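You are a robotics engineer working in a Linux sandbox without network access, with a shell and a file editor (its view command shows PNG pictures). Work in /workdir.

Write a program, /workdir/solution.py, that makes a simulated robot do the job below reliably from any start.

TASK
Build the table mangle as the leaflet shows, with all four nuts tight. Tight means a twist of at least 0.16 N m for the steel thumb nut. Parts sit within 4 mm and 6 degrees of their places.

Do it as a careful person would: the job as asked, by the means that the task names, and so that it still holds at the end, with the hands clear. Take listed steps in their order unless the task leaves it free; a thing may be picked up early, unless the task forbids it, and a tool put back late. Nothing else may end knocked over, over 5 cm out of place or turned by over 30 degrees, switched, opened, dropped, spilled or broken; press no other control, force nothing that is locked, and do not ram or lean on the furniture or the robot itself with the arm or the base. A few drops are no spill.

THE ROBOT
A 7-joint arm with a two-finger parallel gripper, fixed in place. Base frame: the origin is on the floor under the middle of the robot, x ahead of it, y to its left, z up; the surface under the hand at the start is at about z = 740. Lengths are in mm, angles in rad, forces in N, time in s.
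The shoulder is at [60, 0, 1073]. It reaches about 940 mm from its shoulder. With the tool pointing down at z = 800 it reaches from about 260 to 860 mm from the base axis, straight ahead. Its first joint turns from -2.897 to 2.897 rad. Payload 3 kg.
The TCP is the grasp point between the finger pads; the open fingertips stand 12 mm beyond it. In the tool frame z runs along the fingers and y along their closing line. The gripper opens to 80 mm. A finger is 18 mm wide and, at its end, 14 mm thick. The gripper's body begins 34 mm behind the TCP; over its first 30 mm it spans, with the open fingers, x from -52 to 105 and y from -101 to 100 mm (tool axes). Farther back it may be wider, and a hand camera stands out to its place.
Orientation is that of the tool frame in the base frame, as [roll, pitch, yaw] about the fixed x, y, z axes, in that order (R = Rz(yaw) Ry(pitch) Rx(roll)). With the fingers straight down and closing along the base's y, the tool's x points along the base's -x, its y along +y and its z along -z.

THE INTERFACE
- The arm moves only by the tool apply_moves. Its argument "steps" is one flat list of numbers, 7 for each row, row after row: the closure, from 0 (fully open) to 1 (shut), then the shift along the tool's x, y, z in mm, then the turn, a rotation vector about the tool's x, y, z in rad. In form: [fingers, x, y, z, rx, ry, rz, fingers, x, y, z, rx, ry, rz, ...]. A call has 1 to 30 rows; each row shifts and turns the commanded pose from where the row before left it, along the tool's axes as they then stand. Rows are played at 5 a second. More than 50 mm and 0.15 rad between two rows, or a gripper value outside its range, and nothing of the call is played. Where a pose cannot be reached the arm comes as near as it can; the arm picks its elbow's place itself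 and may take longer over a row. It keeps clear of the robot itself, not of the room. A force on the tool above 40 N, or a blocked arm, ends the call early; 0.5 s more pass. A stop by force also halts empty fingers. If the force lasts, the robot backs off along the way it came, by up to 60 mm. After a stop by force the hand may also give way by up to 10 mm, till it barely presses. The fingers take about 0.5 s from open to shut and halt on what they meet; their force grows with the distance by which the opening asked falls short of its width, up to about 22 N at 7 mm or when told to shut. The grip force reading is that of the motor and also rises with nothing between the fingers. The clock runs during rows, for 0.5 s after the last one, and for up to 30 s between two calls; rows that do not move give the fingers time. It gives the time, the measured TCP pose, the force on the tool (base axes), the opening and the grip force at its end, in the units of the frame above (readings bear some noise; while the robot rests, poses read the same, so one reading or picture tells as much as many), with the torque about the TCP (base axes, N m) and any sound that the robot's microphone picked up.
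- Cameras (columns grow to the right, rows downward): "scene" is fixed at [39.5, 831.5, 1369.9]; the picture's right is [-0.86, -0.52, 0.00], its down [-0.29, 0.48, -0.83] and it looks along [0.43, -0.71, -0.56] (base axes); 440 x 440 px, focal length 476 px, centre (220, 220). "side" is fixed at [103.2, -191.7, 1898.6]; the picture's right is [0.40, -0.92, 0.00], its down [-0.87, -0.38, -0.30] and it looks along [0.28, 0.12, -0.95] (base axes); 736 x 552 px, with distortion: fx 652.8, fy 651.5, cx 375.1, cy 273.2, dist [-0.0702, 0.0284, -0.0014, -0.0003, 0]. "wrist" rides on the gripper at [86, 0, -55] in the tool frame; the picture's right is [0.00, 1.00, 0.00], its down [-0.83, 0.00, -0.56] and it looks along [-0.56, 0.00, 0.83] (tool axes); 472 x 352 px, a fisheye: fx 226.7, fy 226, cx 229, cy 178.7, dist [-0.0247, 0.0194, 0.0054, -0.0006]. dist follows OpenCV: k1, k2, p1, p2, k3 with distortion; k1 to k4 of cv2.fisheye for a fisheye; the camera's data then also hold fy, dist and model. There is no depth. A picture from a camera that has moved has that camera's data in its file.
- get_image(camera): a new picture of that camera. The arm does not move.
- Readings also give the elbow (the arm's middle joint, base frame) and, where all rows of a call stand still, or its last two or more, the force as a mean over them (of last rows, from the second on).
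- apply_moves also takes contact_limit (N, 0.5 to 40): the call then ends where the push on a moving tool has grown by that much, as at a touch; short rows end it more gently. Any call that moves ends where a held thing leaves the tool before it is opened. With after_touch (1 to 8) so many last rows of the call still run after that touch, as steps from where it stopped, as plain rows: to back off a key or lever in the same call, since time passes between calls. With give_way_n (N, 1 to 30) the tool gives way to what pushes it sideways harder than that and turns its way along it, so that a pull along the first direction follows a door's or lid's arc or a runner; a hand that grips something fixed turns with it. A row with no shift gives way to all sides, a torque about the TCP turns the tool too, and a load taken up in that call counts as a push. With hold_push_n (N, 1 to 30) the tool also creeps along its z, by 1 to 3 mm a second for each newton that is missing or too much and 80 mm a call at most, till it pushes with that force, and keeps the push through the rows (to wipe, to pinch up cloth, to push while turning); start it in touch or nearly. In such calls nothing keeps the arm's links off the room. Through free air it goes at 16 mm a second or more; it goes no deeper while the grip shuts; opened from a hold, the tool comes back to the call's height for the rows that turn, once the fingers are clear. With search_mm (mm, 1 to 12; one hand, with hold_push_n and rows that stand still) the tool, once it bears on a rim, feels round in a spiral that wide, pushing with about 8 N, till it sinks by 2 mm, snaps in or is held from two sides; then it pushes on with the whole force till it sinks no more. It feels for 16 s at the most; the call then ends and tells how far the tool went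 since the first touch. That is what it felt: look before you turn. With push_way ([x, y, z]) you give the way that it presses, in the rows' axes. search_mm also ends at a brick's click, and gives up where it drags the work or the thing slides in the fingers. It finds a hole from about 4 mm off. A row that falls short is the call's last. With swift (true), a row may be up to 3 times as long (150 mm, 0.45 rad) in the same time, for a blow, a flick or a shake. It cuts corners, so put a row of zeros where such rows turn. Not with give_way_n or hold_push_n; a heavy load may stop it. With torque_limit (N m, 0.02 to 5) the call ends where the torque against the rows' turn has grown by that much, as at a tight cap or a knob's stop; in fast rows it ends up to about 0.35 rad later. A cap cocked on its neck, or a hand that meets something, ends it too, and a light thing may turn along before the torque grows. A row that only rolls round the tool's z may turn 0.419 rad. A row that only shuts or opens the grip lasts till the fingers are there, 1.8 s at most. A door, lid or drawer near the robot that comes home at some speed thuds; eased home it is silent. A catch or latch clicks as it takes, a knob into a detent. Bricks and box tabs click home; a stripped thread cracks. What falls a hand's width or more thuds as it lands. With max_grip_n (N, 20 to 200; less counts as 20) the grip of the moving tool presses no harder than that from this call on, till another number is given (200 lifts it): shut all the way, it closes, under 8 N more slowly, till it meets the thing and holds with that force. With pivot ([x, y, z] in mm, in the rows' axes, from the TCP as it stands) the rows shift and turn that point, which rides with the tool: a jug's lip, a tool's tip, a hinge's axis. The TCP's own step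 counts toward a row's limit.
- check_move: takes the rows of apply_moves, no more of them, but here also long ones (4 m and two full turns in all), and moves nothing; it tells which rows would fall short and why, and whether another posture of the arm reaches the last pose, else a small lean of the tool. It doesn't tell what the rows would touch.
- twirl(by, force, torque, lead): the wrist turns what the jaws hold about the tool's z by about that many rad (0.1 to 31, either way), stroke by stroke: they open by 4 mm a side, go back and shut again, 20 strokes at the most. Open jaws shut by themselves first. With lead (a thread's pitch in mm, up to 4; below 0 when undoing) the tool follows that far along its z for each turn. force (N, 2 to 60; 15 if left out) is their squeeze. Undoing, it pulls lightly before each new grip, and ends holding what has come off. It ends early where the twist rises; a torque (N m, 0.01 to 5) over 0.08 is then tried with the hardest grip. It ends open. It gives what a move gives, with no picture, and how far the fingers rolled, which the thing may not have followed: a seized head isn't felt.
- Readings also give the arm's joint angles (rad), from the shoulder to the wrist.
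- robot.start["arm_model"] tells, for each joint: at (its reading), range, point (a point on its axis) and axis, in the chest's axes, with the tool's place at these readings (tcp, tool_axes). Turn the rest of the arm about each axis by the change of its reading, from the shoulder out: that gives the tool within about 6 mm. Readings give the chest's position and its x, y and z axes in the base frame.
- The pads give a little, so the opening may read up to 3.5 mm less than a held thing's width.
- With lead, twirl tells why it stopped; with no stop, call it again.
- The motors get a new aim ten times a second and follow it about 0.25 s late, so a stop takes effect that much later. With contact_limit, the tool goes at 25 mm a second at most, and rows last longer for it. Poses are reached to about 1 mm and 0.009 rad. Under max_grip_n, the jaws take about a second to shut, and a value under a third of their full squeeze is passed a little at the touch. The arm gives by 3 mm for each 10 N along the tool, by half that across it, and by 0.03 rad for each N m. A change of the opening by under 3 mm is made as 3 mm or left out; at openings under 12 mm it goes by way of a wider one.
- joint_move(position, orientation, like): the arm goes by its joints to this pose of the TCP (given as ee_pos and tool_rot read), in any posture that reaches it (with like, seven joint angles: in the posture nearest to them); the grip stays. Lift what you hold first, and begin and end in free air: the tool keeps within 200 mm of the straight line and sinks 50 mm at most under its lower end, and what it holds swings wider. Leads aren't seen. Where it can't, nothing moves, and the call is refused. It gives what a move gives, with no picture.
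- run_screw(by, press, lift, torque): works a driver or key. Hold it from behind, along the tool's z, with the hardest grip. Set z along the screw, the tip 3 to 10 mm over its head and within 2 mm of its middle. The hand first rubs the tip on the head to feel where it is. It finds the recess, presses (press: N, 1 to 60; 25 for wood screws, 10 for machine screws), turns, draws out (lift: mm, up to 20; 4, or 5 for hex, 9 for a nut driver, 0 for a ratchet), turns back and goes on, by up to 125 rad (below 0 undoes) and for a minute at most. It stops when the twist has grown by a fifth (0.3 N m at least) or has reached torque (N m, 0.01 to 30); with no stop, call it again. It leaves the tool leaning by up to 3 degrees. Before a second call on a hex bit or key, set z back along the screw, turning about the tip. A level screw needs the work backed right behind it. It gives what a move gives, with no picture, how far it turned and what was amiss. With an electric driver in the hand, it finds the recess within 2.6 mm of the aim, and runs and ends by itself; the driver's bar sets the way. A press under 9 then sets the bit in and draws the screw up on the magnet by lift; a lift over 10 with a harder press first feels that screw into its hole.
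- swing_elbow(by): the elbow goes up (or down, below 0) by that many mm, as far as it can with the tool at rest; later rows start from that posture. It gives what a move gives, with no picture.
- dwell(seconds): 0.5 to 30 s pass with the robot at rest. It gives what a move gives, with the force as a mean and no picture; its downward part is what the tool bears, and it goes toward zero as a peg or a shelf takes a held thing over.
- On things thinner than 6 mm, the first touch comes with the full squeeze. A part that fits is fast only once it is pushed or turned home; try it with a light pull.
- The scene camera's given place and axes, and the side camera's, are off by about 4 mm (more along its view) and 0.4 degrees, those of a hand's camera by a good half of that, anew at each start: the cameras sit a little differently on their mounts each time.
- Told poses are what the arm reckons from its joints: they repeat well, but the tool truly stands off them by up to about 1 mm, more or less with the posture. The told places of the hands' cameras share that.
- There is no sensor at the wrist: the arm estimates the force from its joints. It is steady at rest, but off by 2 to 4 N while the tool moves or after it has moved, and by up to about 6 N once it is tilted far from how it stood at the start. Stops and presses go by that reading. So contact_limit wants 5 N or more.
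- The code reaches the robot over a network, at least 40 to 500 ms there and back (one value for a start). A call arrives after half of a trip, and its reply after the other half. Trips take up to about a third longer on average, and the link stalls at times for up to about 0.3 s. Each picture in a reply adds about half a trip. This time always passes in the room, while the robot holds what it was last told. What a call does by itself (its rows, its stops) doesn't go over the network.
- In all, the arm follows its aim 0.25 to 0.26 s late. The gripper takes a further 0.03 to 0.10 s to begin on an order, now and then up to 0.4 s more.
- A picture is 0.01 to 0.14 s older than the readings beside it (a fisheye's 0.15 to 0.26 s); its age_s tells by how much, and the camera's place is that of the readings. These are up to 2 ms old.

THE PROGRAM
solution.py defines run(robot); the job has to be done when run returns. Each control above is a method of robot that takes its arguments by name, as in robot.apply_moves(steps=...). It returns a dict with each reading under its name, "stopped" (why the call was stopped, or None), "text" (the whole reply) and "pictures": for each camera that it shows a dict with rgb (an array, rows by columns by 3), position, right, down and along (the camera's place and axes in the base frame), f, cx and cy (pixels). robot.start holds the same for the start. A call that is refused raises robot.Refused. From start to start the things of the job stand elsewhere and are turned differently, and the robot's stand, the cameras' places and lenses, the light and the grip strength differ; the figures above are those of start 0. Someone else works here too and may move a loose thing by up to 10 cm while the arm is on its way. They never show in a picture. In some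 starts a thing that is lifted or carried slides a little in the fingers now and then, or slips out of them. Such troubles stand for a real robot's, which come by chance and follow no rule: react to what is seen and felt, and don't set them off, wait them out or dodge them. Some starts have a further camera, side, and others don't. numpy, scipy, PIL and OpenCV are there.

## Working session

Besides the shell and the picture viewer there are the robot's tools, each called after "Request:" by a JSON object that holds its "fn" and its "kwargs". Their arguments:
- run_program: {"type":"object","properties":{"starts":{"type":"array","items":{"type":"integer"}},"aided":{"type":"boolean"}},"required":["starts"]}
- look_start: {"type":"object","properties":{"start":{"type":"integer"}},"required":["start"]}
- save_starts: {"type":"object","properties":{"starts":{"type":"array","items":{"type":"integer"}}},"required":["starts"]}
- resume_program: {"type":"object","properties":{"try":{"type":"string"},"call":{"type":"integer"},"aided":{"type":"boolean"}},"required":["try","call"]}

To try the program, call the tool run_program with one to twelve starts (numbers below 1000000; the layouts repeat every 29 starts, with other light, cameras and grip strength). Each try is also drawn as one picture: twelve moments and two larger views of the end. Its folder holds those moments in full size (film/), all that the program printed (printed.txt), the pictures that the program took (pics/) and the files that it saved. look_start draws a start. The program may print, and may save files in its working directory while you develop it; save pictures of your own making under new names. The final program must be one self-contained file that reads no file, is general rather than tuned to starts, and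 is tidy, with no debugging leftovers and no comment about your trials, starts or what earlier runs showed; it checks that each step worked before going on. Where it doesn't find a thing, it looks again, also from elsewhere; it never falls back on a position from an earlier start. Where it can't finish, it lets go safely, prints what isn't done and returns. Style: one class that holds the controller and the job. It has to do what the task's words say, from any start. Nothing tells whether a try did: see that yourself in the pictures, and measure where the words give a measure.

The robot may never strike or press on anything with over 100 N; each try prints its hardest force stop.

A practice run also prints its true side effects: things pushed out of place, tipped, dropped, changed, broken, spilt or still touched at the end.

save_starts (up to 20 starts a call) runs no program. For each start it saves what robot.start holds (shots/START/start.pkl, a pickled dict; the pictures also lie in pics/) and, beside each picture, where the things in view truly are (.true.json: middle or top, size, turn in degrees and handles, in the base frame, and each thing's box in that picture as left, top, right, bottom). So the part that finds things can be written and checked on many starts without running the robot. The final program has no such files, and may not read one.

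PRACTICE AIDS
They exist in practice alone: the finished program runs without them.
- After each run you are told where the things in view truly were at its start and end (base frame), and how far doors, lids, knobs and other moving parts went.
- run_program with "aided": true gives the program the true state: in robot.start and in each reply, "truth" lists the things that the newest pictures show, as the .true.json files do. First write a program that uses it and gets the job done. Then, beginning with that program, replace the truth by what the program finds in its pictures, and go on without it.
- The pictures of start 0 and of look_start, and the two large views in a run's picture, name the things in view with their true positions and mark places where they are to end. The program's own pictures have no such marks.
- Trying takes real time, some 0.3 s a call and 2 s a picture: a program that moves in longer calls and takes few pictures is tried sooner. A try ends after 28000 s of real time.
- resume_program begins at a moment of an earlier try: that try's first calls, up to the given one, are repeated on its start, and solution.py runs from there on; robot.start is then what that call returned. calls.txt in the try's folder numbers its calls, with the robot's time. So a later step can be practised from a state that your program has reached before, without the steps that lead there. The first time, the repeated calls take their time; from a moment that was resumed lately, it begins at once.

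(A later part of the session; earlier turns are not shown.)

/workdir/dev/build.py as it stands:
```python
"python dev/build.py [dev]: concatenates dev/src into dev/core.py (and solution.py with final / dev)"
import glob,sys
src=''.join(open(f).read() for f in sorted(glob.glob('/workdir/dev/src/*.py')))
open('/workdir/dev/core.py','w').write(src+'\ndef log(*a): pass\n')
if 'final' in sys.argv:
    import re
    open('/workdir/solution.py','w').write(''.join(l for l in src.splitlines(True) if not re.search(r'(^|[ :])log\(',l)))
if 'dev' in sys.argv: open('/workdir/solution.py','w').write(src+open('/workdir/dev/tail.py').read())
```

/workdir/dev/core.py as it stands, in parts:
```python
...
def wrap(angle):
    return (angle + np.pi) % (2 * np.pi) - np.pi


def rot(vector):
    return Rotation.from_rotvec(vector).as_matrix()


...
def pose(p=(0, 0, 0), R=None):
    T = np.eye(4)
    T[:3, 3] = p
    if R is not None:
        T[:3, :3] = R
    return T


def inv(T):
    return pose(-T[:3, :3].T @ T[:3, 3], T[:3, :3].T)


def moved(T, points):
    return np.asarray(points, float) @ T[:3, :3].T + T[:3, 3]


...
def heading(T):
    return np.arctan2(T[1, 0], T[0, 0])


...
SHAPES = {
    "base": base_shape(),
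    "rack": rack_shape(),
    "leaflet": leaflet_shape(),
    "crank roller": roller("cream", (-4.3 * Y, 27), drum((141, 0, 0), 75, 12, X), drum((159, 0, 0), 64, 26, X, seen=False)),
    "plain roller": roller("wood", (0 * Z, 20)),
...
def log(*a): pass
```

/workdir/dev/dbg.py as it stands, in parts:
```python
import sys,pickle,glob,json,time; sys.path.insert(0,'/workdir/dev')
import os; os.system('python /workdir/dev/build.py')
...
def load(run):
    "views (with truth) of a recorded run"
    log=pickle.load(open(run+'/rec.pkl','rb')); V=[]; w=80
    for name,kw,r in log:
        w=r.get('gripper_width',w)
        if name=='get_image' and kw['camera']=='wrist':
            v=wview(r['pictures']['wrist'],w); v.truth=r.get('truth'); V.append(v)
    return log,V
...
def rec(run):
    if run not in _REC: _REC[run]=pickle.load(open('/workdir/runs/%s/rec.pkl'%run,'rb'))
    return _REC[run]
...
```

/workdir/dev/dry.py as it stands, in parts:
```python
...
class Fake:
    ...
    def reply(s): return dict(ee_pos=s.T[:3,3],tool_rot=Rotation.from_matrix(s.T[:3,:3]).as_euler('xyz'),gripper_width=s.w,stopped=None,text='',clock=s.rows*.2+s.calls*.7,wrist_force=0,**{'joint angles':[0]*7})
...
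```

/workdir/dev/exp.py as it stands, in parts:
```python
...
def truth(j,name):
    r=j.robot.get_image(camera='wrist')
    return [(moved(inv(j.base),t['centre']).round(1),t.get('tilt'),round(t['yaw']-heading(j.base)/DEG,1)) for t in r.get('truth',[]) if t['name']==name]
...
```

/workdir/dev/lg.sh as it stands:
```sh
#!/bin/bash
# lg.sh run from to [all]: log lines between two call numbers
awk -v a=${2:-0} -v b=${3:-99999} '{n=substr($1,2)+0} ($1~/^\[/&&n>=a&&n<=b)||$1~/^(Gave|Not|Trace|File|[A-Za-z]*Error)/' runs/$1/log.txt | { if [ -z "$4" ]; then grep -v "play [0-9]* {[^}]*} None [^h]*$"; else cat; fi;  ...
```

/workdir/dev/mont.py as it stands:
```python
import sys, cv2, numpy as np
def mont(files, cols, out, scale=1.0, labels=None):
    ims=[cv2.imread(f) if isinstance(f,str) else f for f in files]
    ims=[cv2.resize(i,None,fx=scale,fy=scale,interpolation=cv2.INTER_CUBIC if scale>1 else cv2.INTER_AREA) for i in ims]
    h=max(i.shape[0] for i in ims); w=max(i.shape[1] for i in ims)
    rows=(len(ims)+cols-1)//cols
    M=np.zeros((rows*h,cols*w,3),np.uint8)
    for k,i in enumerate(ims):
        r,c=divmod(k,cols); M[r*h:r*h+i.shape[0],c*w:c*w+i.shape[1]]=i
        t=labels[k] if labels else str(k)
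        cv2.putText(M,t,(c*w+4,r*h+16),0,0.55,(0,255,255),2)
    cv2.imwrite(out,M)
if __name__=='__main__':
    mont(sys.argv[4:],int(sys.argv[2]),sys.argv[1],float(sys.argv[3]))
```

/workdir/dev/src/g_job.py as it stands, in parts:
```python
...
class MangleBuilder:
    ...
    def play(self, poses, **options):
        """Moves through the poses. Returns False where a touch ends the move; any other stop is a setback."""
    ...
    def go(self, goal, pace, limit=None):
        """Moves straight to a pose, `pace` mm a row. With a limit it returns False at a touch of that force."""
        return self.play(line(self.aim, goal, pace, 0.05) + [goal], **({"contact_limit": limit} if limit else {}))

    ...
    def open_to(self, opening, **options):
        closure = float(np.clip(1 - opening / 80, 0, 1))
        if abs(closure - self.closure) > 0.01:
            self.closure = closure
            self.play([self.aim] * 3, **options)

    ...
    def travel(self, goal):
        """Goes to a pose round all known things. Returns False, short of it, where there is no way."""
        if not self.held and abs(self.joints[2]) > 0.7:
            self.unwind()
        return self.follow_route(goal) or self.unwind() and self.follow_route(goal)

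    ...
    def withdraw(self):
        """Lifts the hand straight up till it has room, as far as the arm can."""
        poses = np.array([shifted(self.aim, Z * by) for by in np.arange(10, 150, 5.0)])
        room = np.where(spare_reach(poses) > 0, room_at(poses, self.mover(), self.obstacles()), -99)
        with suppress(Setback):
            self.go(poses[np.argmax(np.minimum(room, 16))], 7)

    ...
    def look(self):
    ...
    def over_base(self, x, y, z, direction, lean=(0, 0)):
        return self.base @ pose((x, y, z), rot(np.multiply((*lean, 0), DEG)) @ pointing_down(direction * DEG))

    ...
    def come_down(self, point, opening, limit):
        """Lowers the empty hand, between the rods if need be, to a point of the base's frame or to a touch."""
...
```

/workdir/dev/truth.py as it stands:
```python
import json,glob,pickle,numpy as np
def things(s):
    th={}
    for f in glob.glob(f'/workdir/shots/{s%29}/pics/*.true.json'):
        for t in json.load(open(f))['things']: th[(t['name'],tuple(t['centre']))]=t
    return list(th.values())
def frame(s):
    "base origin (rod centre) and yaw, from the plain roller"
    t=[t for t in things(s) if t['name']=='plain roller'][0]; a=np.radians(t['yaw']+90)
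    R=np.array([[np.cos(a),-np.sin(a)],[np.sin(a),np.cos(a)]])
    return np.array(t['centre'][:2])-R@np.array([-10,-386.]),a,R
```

View /tmp/a.png

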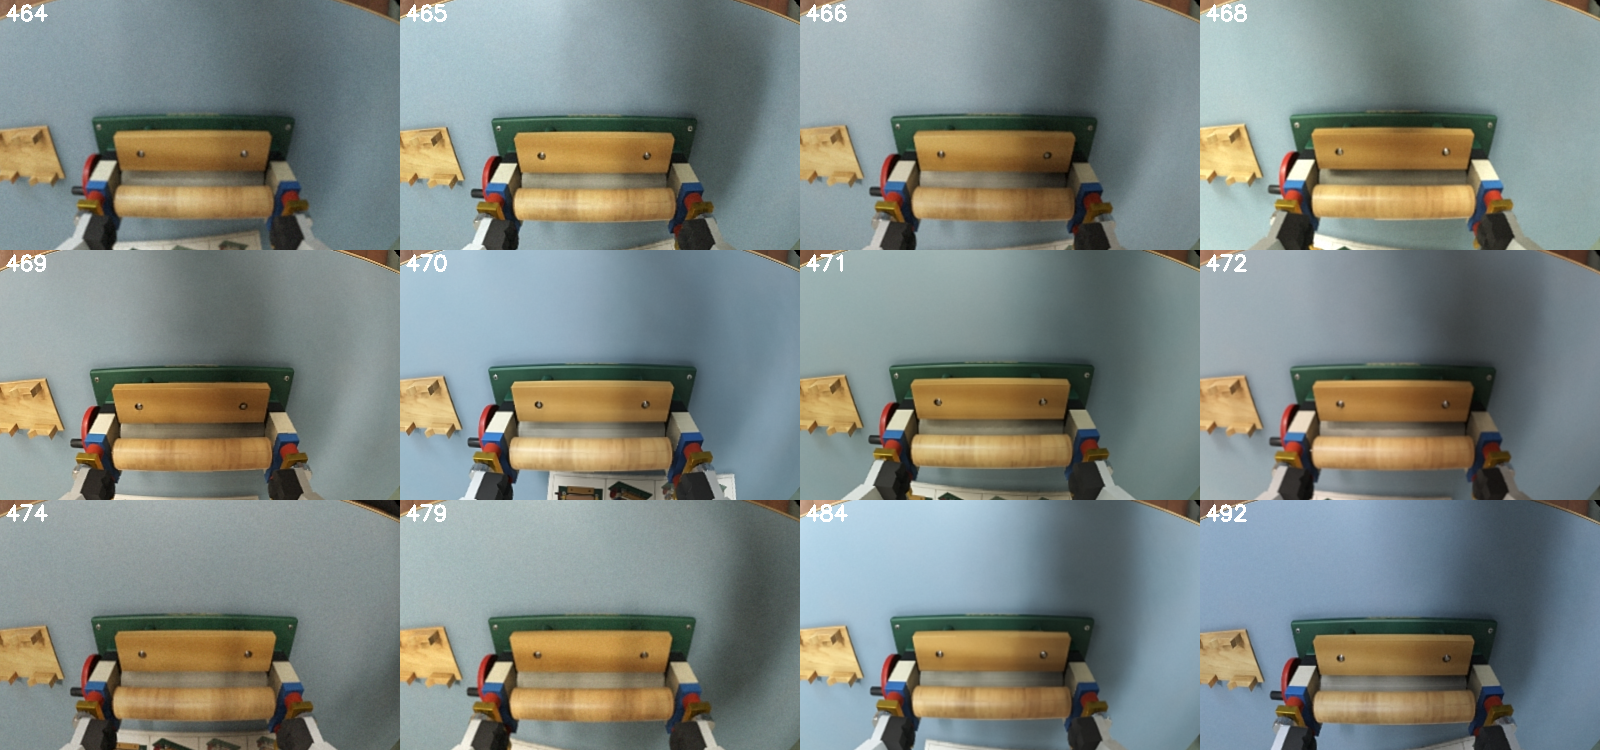

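```bash
cd /workdir; dev/lg.sh 039_start472 500 660 | grep -v "hold\|slid\|base 0\|hover" | cut -c1-140; python - <<'EOF'
import sys; sys.path.insert(0,'/workdir/dev')
from dbg import *
L=rec('039_start472')
tw=[i for i,(n,k,r) in enumerate(L) if n=='twirl']
for i in tw[-6:-3]: print(i,L[i][1]); print(L[i][2]['text'][-700:].replace('\n',' | '))
EOF
```

```text
[509] twirl None [480.8 -254.3 905.4] 37.8 ['fingers rolled: 17.279']
[510] twirl None [481.1 -254.4 903.5] 37.8 ['fingers rolled: 15.708']
[511] twirl the twist at the wrist rose to the torque asked for [481.3 -254.4 903.5] 37.8 ['fingers rolled: 5.114']
[511] nut height 3.164239382008759
[516] seat 0.71 first 0.71 rest 0.47 n53 [-0. 0.3 1.3] 0.3 deg match 0.8
[516] STEP 17 thumb nut clock 1207.2
[516] TAKE thumb nut [-77. -520.3 8.2] w 25.7 40 lean 0 cost 0.0
[533] play 6 L8 row 6: TOUCH [288.6 -373.4 910.3] [1. 0. 0.7] 23.7 [0.7, -0.2, 2.2]
[534] twirl None [288.7 -373.2 906.8] 37.8 ['fingers rolled: 17.628']
[535] twirl None [288.8 -373.4 904. ] 37.8 ['fingers rolled: 18.85']
[536] twirl the twist at the wrist rose to the torque asked for [288.8 -373.5 904.4] 37.8 ['fingers rolled: 4.311']
[536] nut height 3.293563465342686
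[541] seat 0.67 first 0.67 rest 0.57 n59 [0.2 0.1 1.2] 0.0 deg match 0.2
[541] STEP 18 thumb nut clock 1407.6
[541] TAKE thumb nut [-106.1 -89.6 7.9] w 25.7 40 lean 0 cost 0.1
[559] play 6 L8 row 6: TOUCH [325.4 -410.2 909.4] [0.5 0.4 -0.1] 23.7 [1.4, 1.1, 1.9]
[560] twirl None [324.8 -409.6 907.3] 37.8 ['fingers rolled: 18.326']
[561] twirl None [325.3 -408.9 904.2] 37.8 ['fingers rolled: 15.708']
[562] twirl the twist at the wrist rose to the torque asked for [325. -409.8 903.8] 37.8 ['fingers rolled: 3.77']
[562] nut height 2.7729040454795495
[567] seat 0.74 first 0.74 rest 0.63 n47 [0.3 0.3 0.9] 0.4 deg match 0.0
[567] STEP 19 feed board clock 1604.7
[574] twirl the twist at the wrist rose to the torque asked for [444.3 -217.6 901.7] 37.8 ['fingers rolled: 2.461']
[581] twirl None [478.8 -256.7 906. ] 40.3 ['fingers rolled: 14.137']
[582] twirl None [480.9 -254.6 906.9] 39.4 ['fingers rolled: 15.708']
[583] twirl the twist at the wrist rose to the torque asked for [481.2 -254.5 907.3] 39.7 ['fingers rolled: 4.992']
[590] twirl the twist at the wrist rose to the torque asked for [288.9 -372.8 902.9] 37.8 ['fingers rolled: 2.356']
[597] twirl the twist at the wrist rose to the torque asked for [325.5 -409.7 904.8] 37.8 ['fingers rolled: 11.816']
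[598] TAKE feed board [-193.2 -92.3 7.4] w 48.0 62 lean 27 cost 5.3
[602] unwound [-1. -0.2 -0. 2.3 -0. 1. 0. ] [0.3 0.3 -0.2] None
[614] LAY feed board [-170. -100. 7.] [0. 0. 1.]
[618] TAKE feed board [-170. -100. 7.] w 48.0 62 lean 0 cost 5.9
[646] unwound [-0.8 -0.2 -0. 2.3 -0. 1. 0. ] [0.3 0. -0. ] None
[649] seat 0.89 first 0.89 rest 0.55 n207 [-0.9 -0.1 0.9] 1.9 deg match 0.8
[649] Done
574 {'by': 22, 'force': 15, 'torque': 0.3, 'lead': 1.25}
clock: 1641.6 | ee_pos: [443.6, -218.4, 901.8] | tool_rot: [-3.141, 0.002, -3.14] | wrist_force: [0.7, 0.3, 1.1] | mean force: [0.56, 0.22, 1.11] | wrist_torque: [-0.05, -0.21, 0.11] | gripper_width: 37.8 | grasp_force: 0.0 | joint angles: [-0.218, -0.01, -0.3, 2.592, -0.003, 0.56, -0.517] | elbow: [127.8, -39.8, 1390.2] | chest position: [0.2, -0.1, 1073.1] | chest axes: [[1.0, 0.0, 0.0], [0.0, 1.0, 0.0], [0.0, 0.0, 1.0]] | fingers rolled: 2.461 | strokes: 3 | stopped: the twist at the wrist rose to the torque asked for
581 {'by': 22, 'force': 15, 'torque': 0.3, 'lead': 1.25}
clock: 1711.5 | ee_pos: [478.1, -257.5, 906.1] | tool_rot: [-3.14, -0.003, 0.784] | wrist_force: [1.7, -1.0, 0.0] | mean force: [1.45, -0.84, -0.01] | wrist_torque: [0.38, -0.25, 0.15] | gripper_width: 40.3 | grasp_force: 0.1 | joint angles: [-0.147, 0.11, -0.4, 2.424, 0.08, 0.618, 1.749] | elbow: [164.0, -47.9, 1379.1] | chest position: [0.2, -0.1, 1073.1] | chest axes: [[1.0, 0.0, 0.0], [0.0, 1.0, 0.0], [0.0, 0.0, 1.0]] | fingers rolled: 14.137 | strokes: 6
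582 {'by': 22, 'force': 15, 'torque': 0.3, 'lead': 1.25}
clock: 1781.0 | ee_pos: [480.2, -255.4, 907.0] | tool_rot: [-3.142, 0.007, 0.784] | wrist_force: [1.0, -0.5, 0.7] | mean force: [0.92, -0.6, 0.7] | wrist_torque: [0.31, -0.04, 0.04] | gripper_width: 39.4 | grasp_force: 0.0 | joint angles: [-0.15, 0.11, -0.391, 2.421, 0.059, 0.623, 1.772] | elbow: [165.1, -48.0, 1379.0] | chest position: [0.2, -0.1, 1073.1] | chest axes: [[1.0, 0.0, 0.0], [0.0, 1.0, 0.0], [0.0, 0.0, 1.0]] | fingers rolled: 15.708 | strokes: 6
```

```bash
cd /workdir; cat > dev/x_tight.py <<'EOF'
def experiment(j):
    nuts=[t for t in j.fixed if t.kind=='thumb nut']
    for nut in nuts:
        p=moved(inv(j.base),nut.pose[:3,3])
        j.open_to(80); j.travel(j.over_base(p[0],p[1],225,180)); print('NUT',p,'seen',truth(j,'steel thumb nut'))
        j.come_down(p+SHAPES['thumb nut'].grip,36,10)
        j.open_to(0,max_grip_n=200); j.play([j.aim]*3); t0=j.reply['wrist_torque'][2]; y0=heading(j.tool); out=[]
        for k in range(10):
            j.play([j.aim@pose(R=rot(Z*0.012))]*4); out.append('%.0f:%.2f'%(-1000*wrap(heading(j.tool)-y0),j.reply['wrist_torque'][2]-t0))
        print('  TWIST mrad:Nm',*out,'grip',j.reply['grasp_force'],j.opening)
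        j.open_to(36); j.withdraw()
        j.open_to(80); j.travel(j.over_base(p[0],p[1],225,180)); print('  AFTER',truth(j,'steel thumb nut'))
EOF
python dev/exp.py 039_start472 649 dev/x_tight.py 646
```

```text
(no output)
```

Request:
{"fn": "resume_program", "kwargs": {"try": "039_start472", "call": 649, "aided": true}}

```text
start 472: the program ran to its end; ended at 2168 s after 106 calls; force stops 0; side effects: none; picture: runs/040_start472/film.png
truly, at the start (base frame, mm): black bearing middle [648.0, -185.0, 752.0], turned -176.0 degrees; black bearing middle [486.0, -428.0, 752.0], turned 173.0 degrees; cream bearing middle [516.0, -99.0, 760.0], turned -125.0 degrees; cream bearing middle [546.0, 43.0, 760.0], turned 156.0 degrees; pressure pad middle [575.0, -284.0, 747.0], turned -76.0 degrees; pressure pad middle [717.0, 62.0, 747.0], turned -110.0 degrees; brass bridge middle [623.0, 129.0, 745.0], turned 99.0 degrees; brass bridge middle [685.0, -317.0, 745.0], turned 79.0 degrees; red buffer middle [535.0, 133.0, 749.0], turned 165.0 degrees; red buffer middle [564.0, -64.0, 749.0], turned -76.0 degrees; red buffer middle [527.0, -179.0, 749.0], turned -129.0 degrees; red buffer middle [680.0, -96.0, 749.0], turned 66.0 degrees; crank roller middle [198.0, -518.0, 784.0], turned -135.0 degrees; plain roller middle [105.0, -580.0, 784.0], turned -135.0 degrees; drip pan middle [355.0, -128.0, 749.0], turned -133.0 degrees; feed board middle [183.0, -242.0, 747.0], turned -151.0 degrees
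truly, at the end (base frame, mm): black bearing middle [306.0, -392.0, 792.0], turned 45.0 degrees; black bearing middle [462.0, -237.0, 792.0], turned -135.0 degrees; cream bearing middle [307.0, -392.0, 825.0], turned -135.0 degrees; cream bearing middle [463.0, -236.0, 825.0], turned 45.0 degrees; pressure pad middle [307.0, -392.0, 852.0], turned -135.0 degrees; pressure pad middle [462.0, -236.0, 852.0], turned -135.0 degrees; brass bridge middle [461.0, -236.0, 882.0], turned 45.0 degrees; brass bridge middle [306.0, -392.0, 882.0], turned 45.0 degrees; red buffer middle [444.0, -218.0, 868.0], turned 76.0 degrees; red buffer middle [480.0, -255.0, 868.0], turned -140.0 degrees; red buffer middle [325.0, -410.0, 868.0], turned -67.0 degrees; red buffer middle [288.0, -373.0, 868.0], turned 16.0 degrees; crank roller middle [369.0, -330.0, 798.0], turned 135.0 degrees; plain roller middle [385.0, -314.0, 838.0], turned -45.0 degrees; drip pan middle [386.0, -314.0, 761.0], turned -135.0 degrees; feed board middle [345.0, -275.0, 809.0], turned -135.0 degrees
calls | 106 | real 131 cpu 4
```

```bash
cd /workdir; grep "NUT\|TWIST\|AFTER\|Error" runs/040_start472/log.txt | sed 's/array//g; s/np.float64//g' | cut -c1-260
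```

```text
NUT [-26. 110. 155.] seen []
  TWIST mrad:Nm 7:0.36 14:0.49 30:0.39 38:0.27 54:0.56 59:0.62 75:0.34 91:0.39 103:0.39 110:0.33 grip 27.2 24.3
  AFTER []
NUT [ 26. 110. 155.] seen []
  TWIST mrad:Nm 11:-0.02 25:-0.01 31:-0.07 45:-0.13 61:-0.11 68:-0.28 84:-0.13 92:-0.25 110:-0.30 117:-0.09 grip 27.0 25.0
  AFTER []
NUT [ -26. -110.  155.] seen []
  TWIST mrad:Nm 10:0.01 15:0.08 26:0.14 35:0.32 47:0.44 63:0.45 68:0.50 84:0.36 92:0.43 113:0.46 grip 27.2 24.3
  AFTER []
NUT [  26. -110.  155.] seen []
  TWIST mrad:Nm 4:0.16 12:0.28 21:0.32 30:0.45 49:0.51 54:0.58 68:0.54 83:0.53 93:0.52 103:0.40 grip 26.7 24.3
  AFTER []
```

```bash
cd /workdir; cat > dev/x_tight.py <<'EOF'
def experiment(j):
    nuts=[t for t in j.fixed if t.kind=='thumb nut']
    for nut in (nuts[1],nuts[0]):
        p=moved(inv(j.base),nut.pose[:3,3])
        j.come_down(p+SHAPES['thumb nut'].grip,50,10); j.look()
        j.play([j.aim@pose(R=rot(Z*-0.1))]*2); j.play([j.aim@pose(R=rot(Z*0.05))]*4); free=[]
        for k in range(4): j.play([j.aim@pose(R=rot(Z*0.025))]*4); free.append(j.reply['wrist_torque'][2])
        t0=np.mean(free); print('NUT',p,'free',free); home=j.aim; j.look()
        j.open_to(0,max_grip_n=200); j.play([j.aim]*3); y0=heading(j.tool); out=['closed %.2f w%.1f'%(j.reply['wrist_torque'][2]-t0,j.opening)]
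        for k in range(24):
            j.play([j.aim@pose(R=rot(Z*0.03))]*4); out.append('%.2f/%.1f'%(j.reply['wrist_torque'][2]-t0,j.opening))
        print('  TWIST',*out)
        j.open_to(50); j.go(home,5); j.look(); j.withdraw()
EOF
python dev/exp.py 039_start472 649 dev/x_tight.py 646
```

```text
(no output)
```

Request:
{"fn": "resume_program", "kwargs": {"try": "039_start472", "call": 649, "aided": true}}

```text
start 472: the program ran to its end; ended at 2157 s after 87 calls; force stops 0; side effects: none; picture: runs/041_start472/film.png
truly, at the start (base frame, mm): black bearing middle [648.0, -185.0, 752.0], turned -176.0 degrees; black bearing middle [486.0, -428.0, 752.0], turned 173.0 degrees; cream bearing middle [516.0, -99.0, 760.0], turned -125.0 degrees; cream bearing middle [546.0, 43.0, 760.0], turned 156.0 degrees; pressure pad middle [575.0, -284.0, 747.0], turned -76.0 degrees; pressure pad middle [717.0, 62.0, 747.0], turned -110.0 degrees; brass bridge middle [623.0, 129.0, 745.0], turned 99.0 degrees; brass bridge middle [685.0, -317.0, 745.0], turned 79.0 degrees; red buffer middle [535.0, 133.0, 749.0], turned 165.0 degrees; red buffer middle [564.0, -64.0, 749.0], turned -76.0 degrees; red buffer middle [527.0, -179.0, 749.0], turned -129.0 degrees; red buffer middle [680.0, -96.0, 749.0], turned 66.0 degrees; crank roller middle [198.0, -518.0, 784.0], turned -135.0 degrees; plain roller middle [105.0, -580.0, 784.0], turned -135.0 degrees; drip pan middle [355.0, -128.0, 749.0], turned -133.0 degrees; feed board middle [183.0, -242.0, 747.0], turned -151.0 degrees
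truly, at the end (base frame, mm): black bearing middle [306.0, -392.0, 792.0], turned 45.0 degrees; black bearing middle [462.0, -237.0, 792.0], turned -135.0 degrees; cream bearing middle [307.0, -392.0, 825.0], turned -135.0 degrees; cream bearing middle [463.0, -236.0, 825.0], turned 45.0 degrees; pressure pad middle [307.0, -392.0, 852.0], turned -135.0 degrees; pressure pad middle [462.0, -236.0, 852.0], turned -135.0 degrees; brass bridge middle [461.0, -236.0, 882.0], turned 45.0 degrees; brass bridge middle [306.0, -392.0, 882.0], turned 45.0 degrees; red buffer middle [444.0, -218.0, 868.0], turned 76.0 degrees; red buffer middle [480.0, -255.0, 868.0], turned -140.0 degrees; red buffer middle [325.0, -410.0, 868.0], turned -67.0 degrees; red buffer middle [288.0, -373.0, 868.0], turned 16.0 degrees; crank roller middle [369.0, -330.0, 798.0], turned 135.0 degrees; plain roller middle [385.0, -314.0, 838.0], turned -45.0 degrees; drip pan middle [386.0, -314.0, 761.0], turned -135.0 degrees; feed board middle [345.0, -275.0, 809.0], turned -135.0 degrees
calls | 87 | real 109 cpu 4
```

```bash
cd /workdir; grep "NUT\|TWIST\|AFTER\|Error" runs/041_start472/log.txt | sed 's/array//g; s/np.float64//g' | cut -c1-400; python - <<'EOF'
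import sys; sys.path.insert(0,'/workdir/dev')
from dbg import *
L=rec('041_start472'); P=[r for n,k,r in L if n=='get_image']
print([[t for t in r.get('truth',[]) if 'nut' in t['name']] for r in P])
ims=[cv2.resize(r['pictures']['wrist']['rgb'][170:290,165:295,::-1],None,fx=3,fy=3,interpolation=cv2.INTER_CUBIC) for r in P[1:]]
cv2.imwrite('/tmp/a.png',np.vstack([np.hstack(ims[:3]),np.hstack(ims[3:6])]))
EOF
```

```text
NUT [ 26. 110. 155.] free [0.13, 0.09, 0.0, 0.03]
  TWIST closed 0.02 w25.3 0.02/25.3 -0.15/25.0 -0.04/25.0 -0.12/25.0 -0.18/24.6 -0.29/24.3 -0.11/24.3 0.13/24.0 0.05/23.7 0.27/23.7 0.46/23.7 0.41/24.0 0.62/24.3 0.30/24.3 0.24/24.6 0.32/24.6 0.34/25.0 0.19/25.0 0.37/25.3 0.28/25.3 0.03/25.3 0.18/25.3 0.24/25.3 0.15/25.3
NUT [-26. 110. 155.] free [0.16, 0.13, -0.04, 0.25]
  TWIST closed 0.16 w24.0 0.47/24.3 0.34/24.3 0.30/24.6 0.27/25.0 0.21/25.0 0.33/25.0 0.18/25.3 0.21/25.3 0.14/25.3 0.16/25.3 0.26/25.3 0.08/25.3 0.10/25.3 0.05/25.3 0.11/25.3 0.23/25.0 0.07/25.0 -0.12/24.6 -0.17/24.6 0.04/24.3 -0.01/24.3 -0.20/24.0 -0.10/23.7 0.20/23.7
[[], [], [], [], [], [], []]
```

View /tmp/a.png

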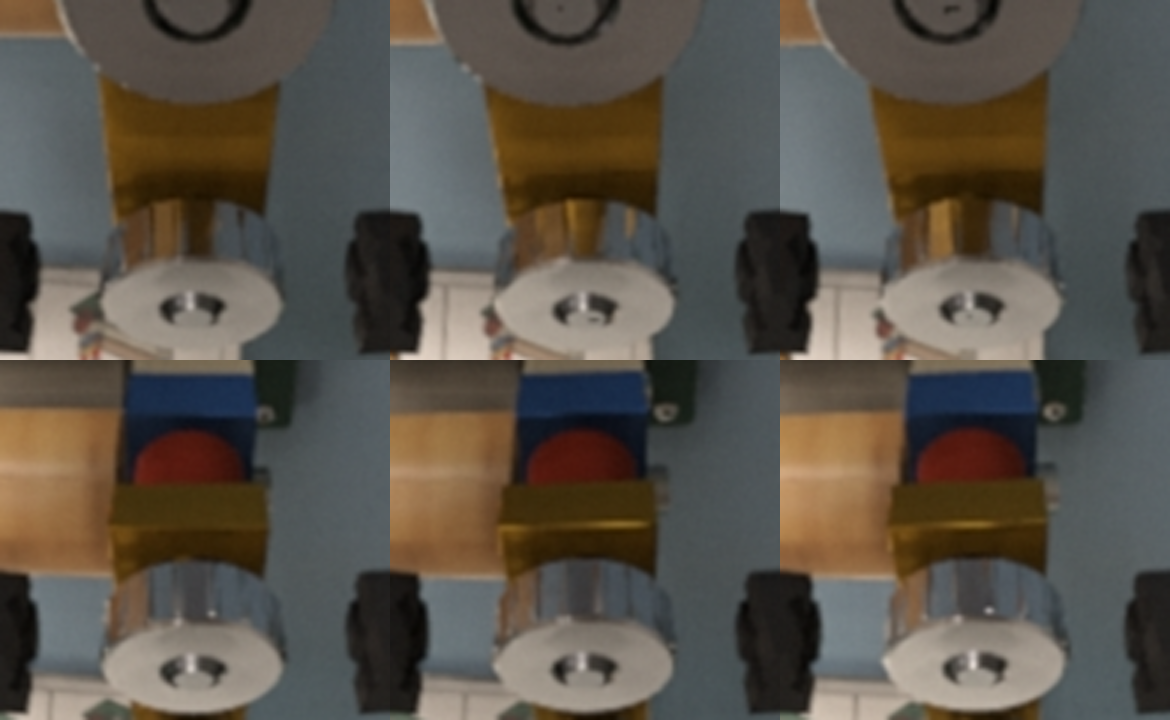

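```bash
cd /workdir; python dev/build.py dev; cat > dev/over.sh <<'EOF'
#!/bin/bash
for r in runs/$1*; do echo "$r: $(awk '/STEP 19/{f=1} f&&/twirl/{s=$0; sub(/.*rolled: /,"",s); sub(/'"'"'.*/,"",s); printf "%.1f%s ", s, ($0~/torque asked/?"T":"-")}' $r/log.txt)| $(grep -o "'[^']*\(heard\|sound\)[^']*\|\(heard\|sound\).*" $r/log.txt | sort | uniq -c | tr '\n' ' ')"; awk '/STEP/{k=$3" "$4" "$5} /SETBACK/{print "     ",$1,k,substr($0,index($0,"SETBACK")+8,60)}' $r/log.txt | uniq -f1 -c; done
EOF
chmod +x dev/over.sh; python - <<'EOF'
import sys,collections; sys.path.insert(0,'/workdir/dev')
import pickle,glob
c=collections.Counter()
for r in glob.glob('/workdir/runs/039*'):
    for n,k,x in pickle.load(open(r+'/rec.pkl','rb')):
        for key in x: c[key[:50]+(' '+str(x[key])[:50] if 'hear' in key or 'sound' in key else '')]+=1
print(c)
EOF
```

```text
Counter({'stopped': 8303, 'text': 8303, 'pictures': 8303, 'clock': 5670, 'ee_pos': 5670, 'tool_rot': 5670, 'wrist_force': 5670, 'wrist_torque': 5670, 'gripper_width': 5670, 'grasp_force': 5670, 'joint angles': 5670, 'elbow': 5670, 'chest position': 5670, 'chest axes': 5670, "joints allow a turn about the tool's z of": 5450, 'mean force': 2454, 'every row is in reach': 1538, 'taken': 1091, 'state': 1091, 'fingers rolled': 191, 'strokes': 191, 'the tool went since the first touch': 21, 'stopped in row 3': 18, 'arm_model': 12, 'stopped in row 6': 12, 'stopped in row 9': 12, 'stopped in row 5': 11, 'stopped in row 8': 7, 'stopped in row 22': 6, 'stopped in row 21': 5, 'would fall short': 4, 'stopped in row 10': 3, 'stopped in row 20': 2, 'stopped in row 7': 1, 'stopped in row 4': 1, 'stopped in row 2': 1, 'stopped in row 19': 1})
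```

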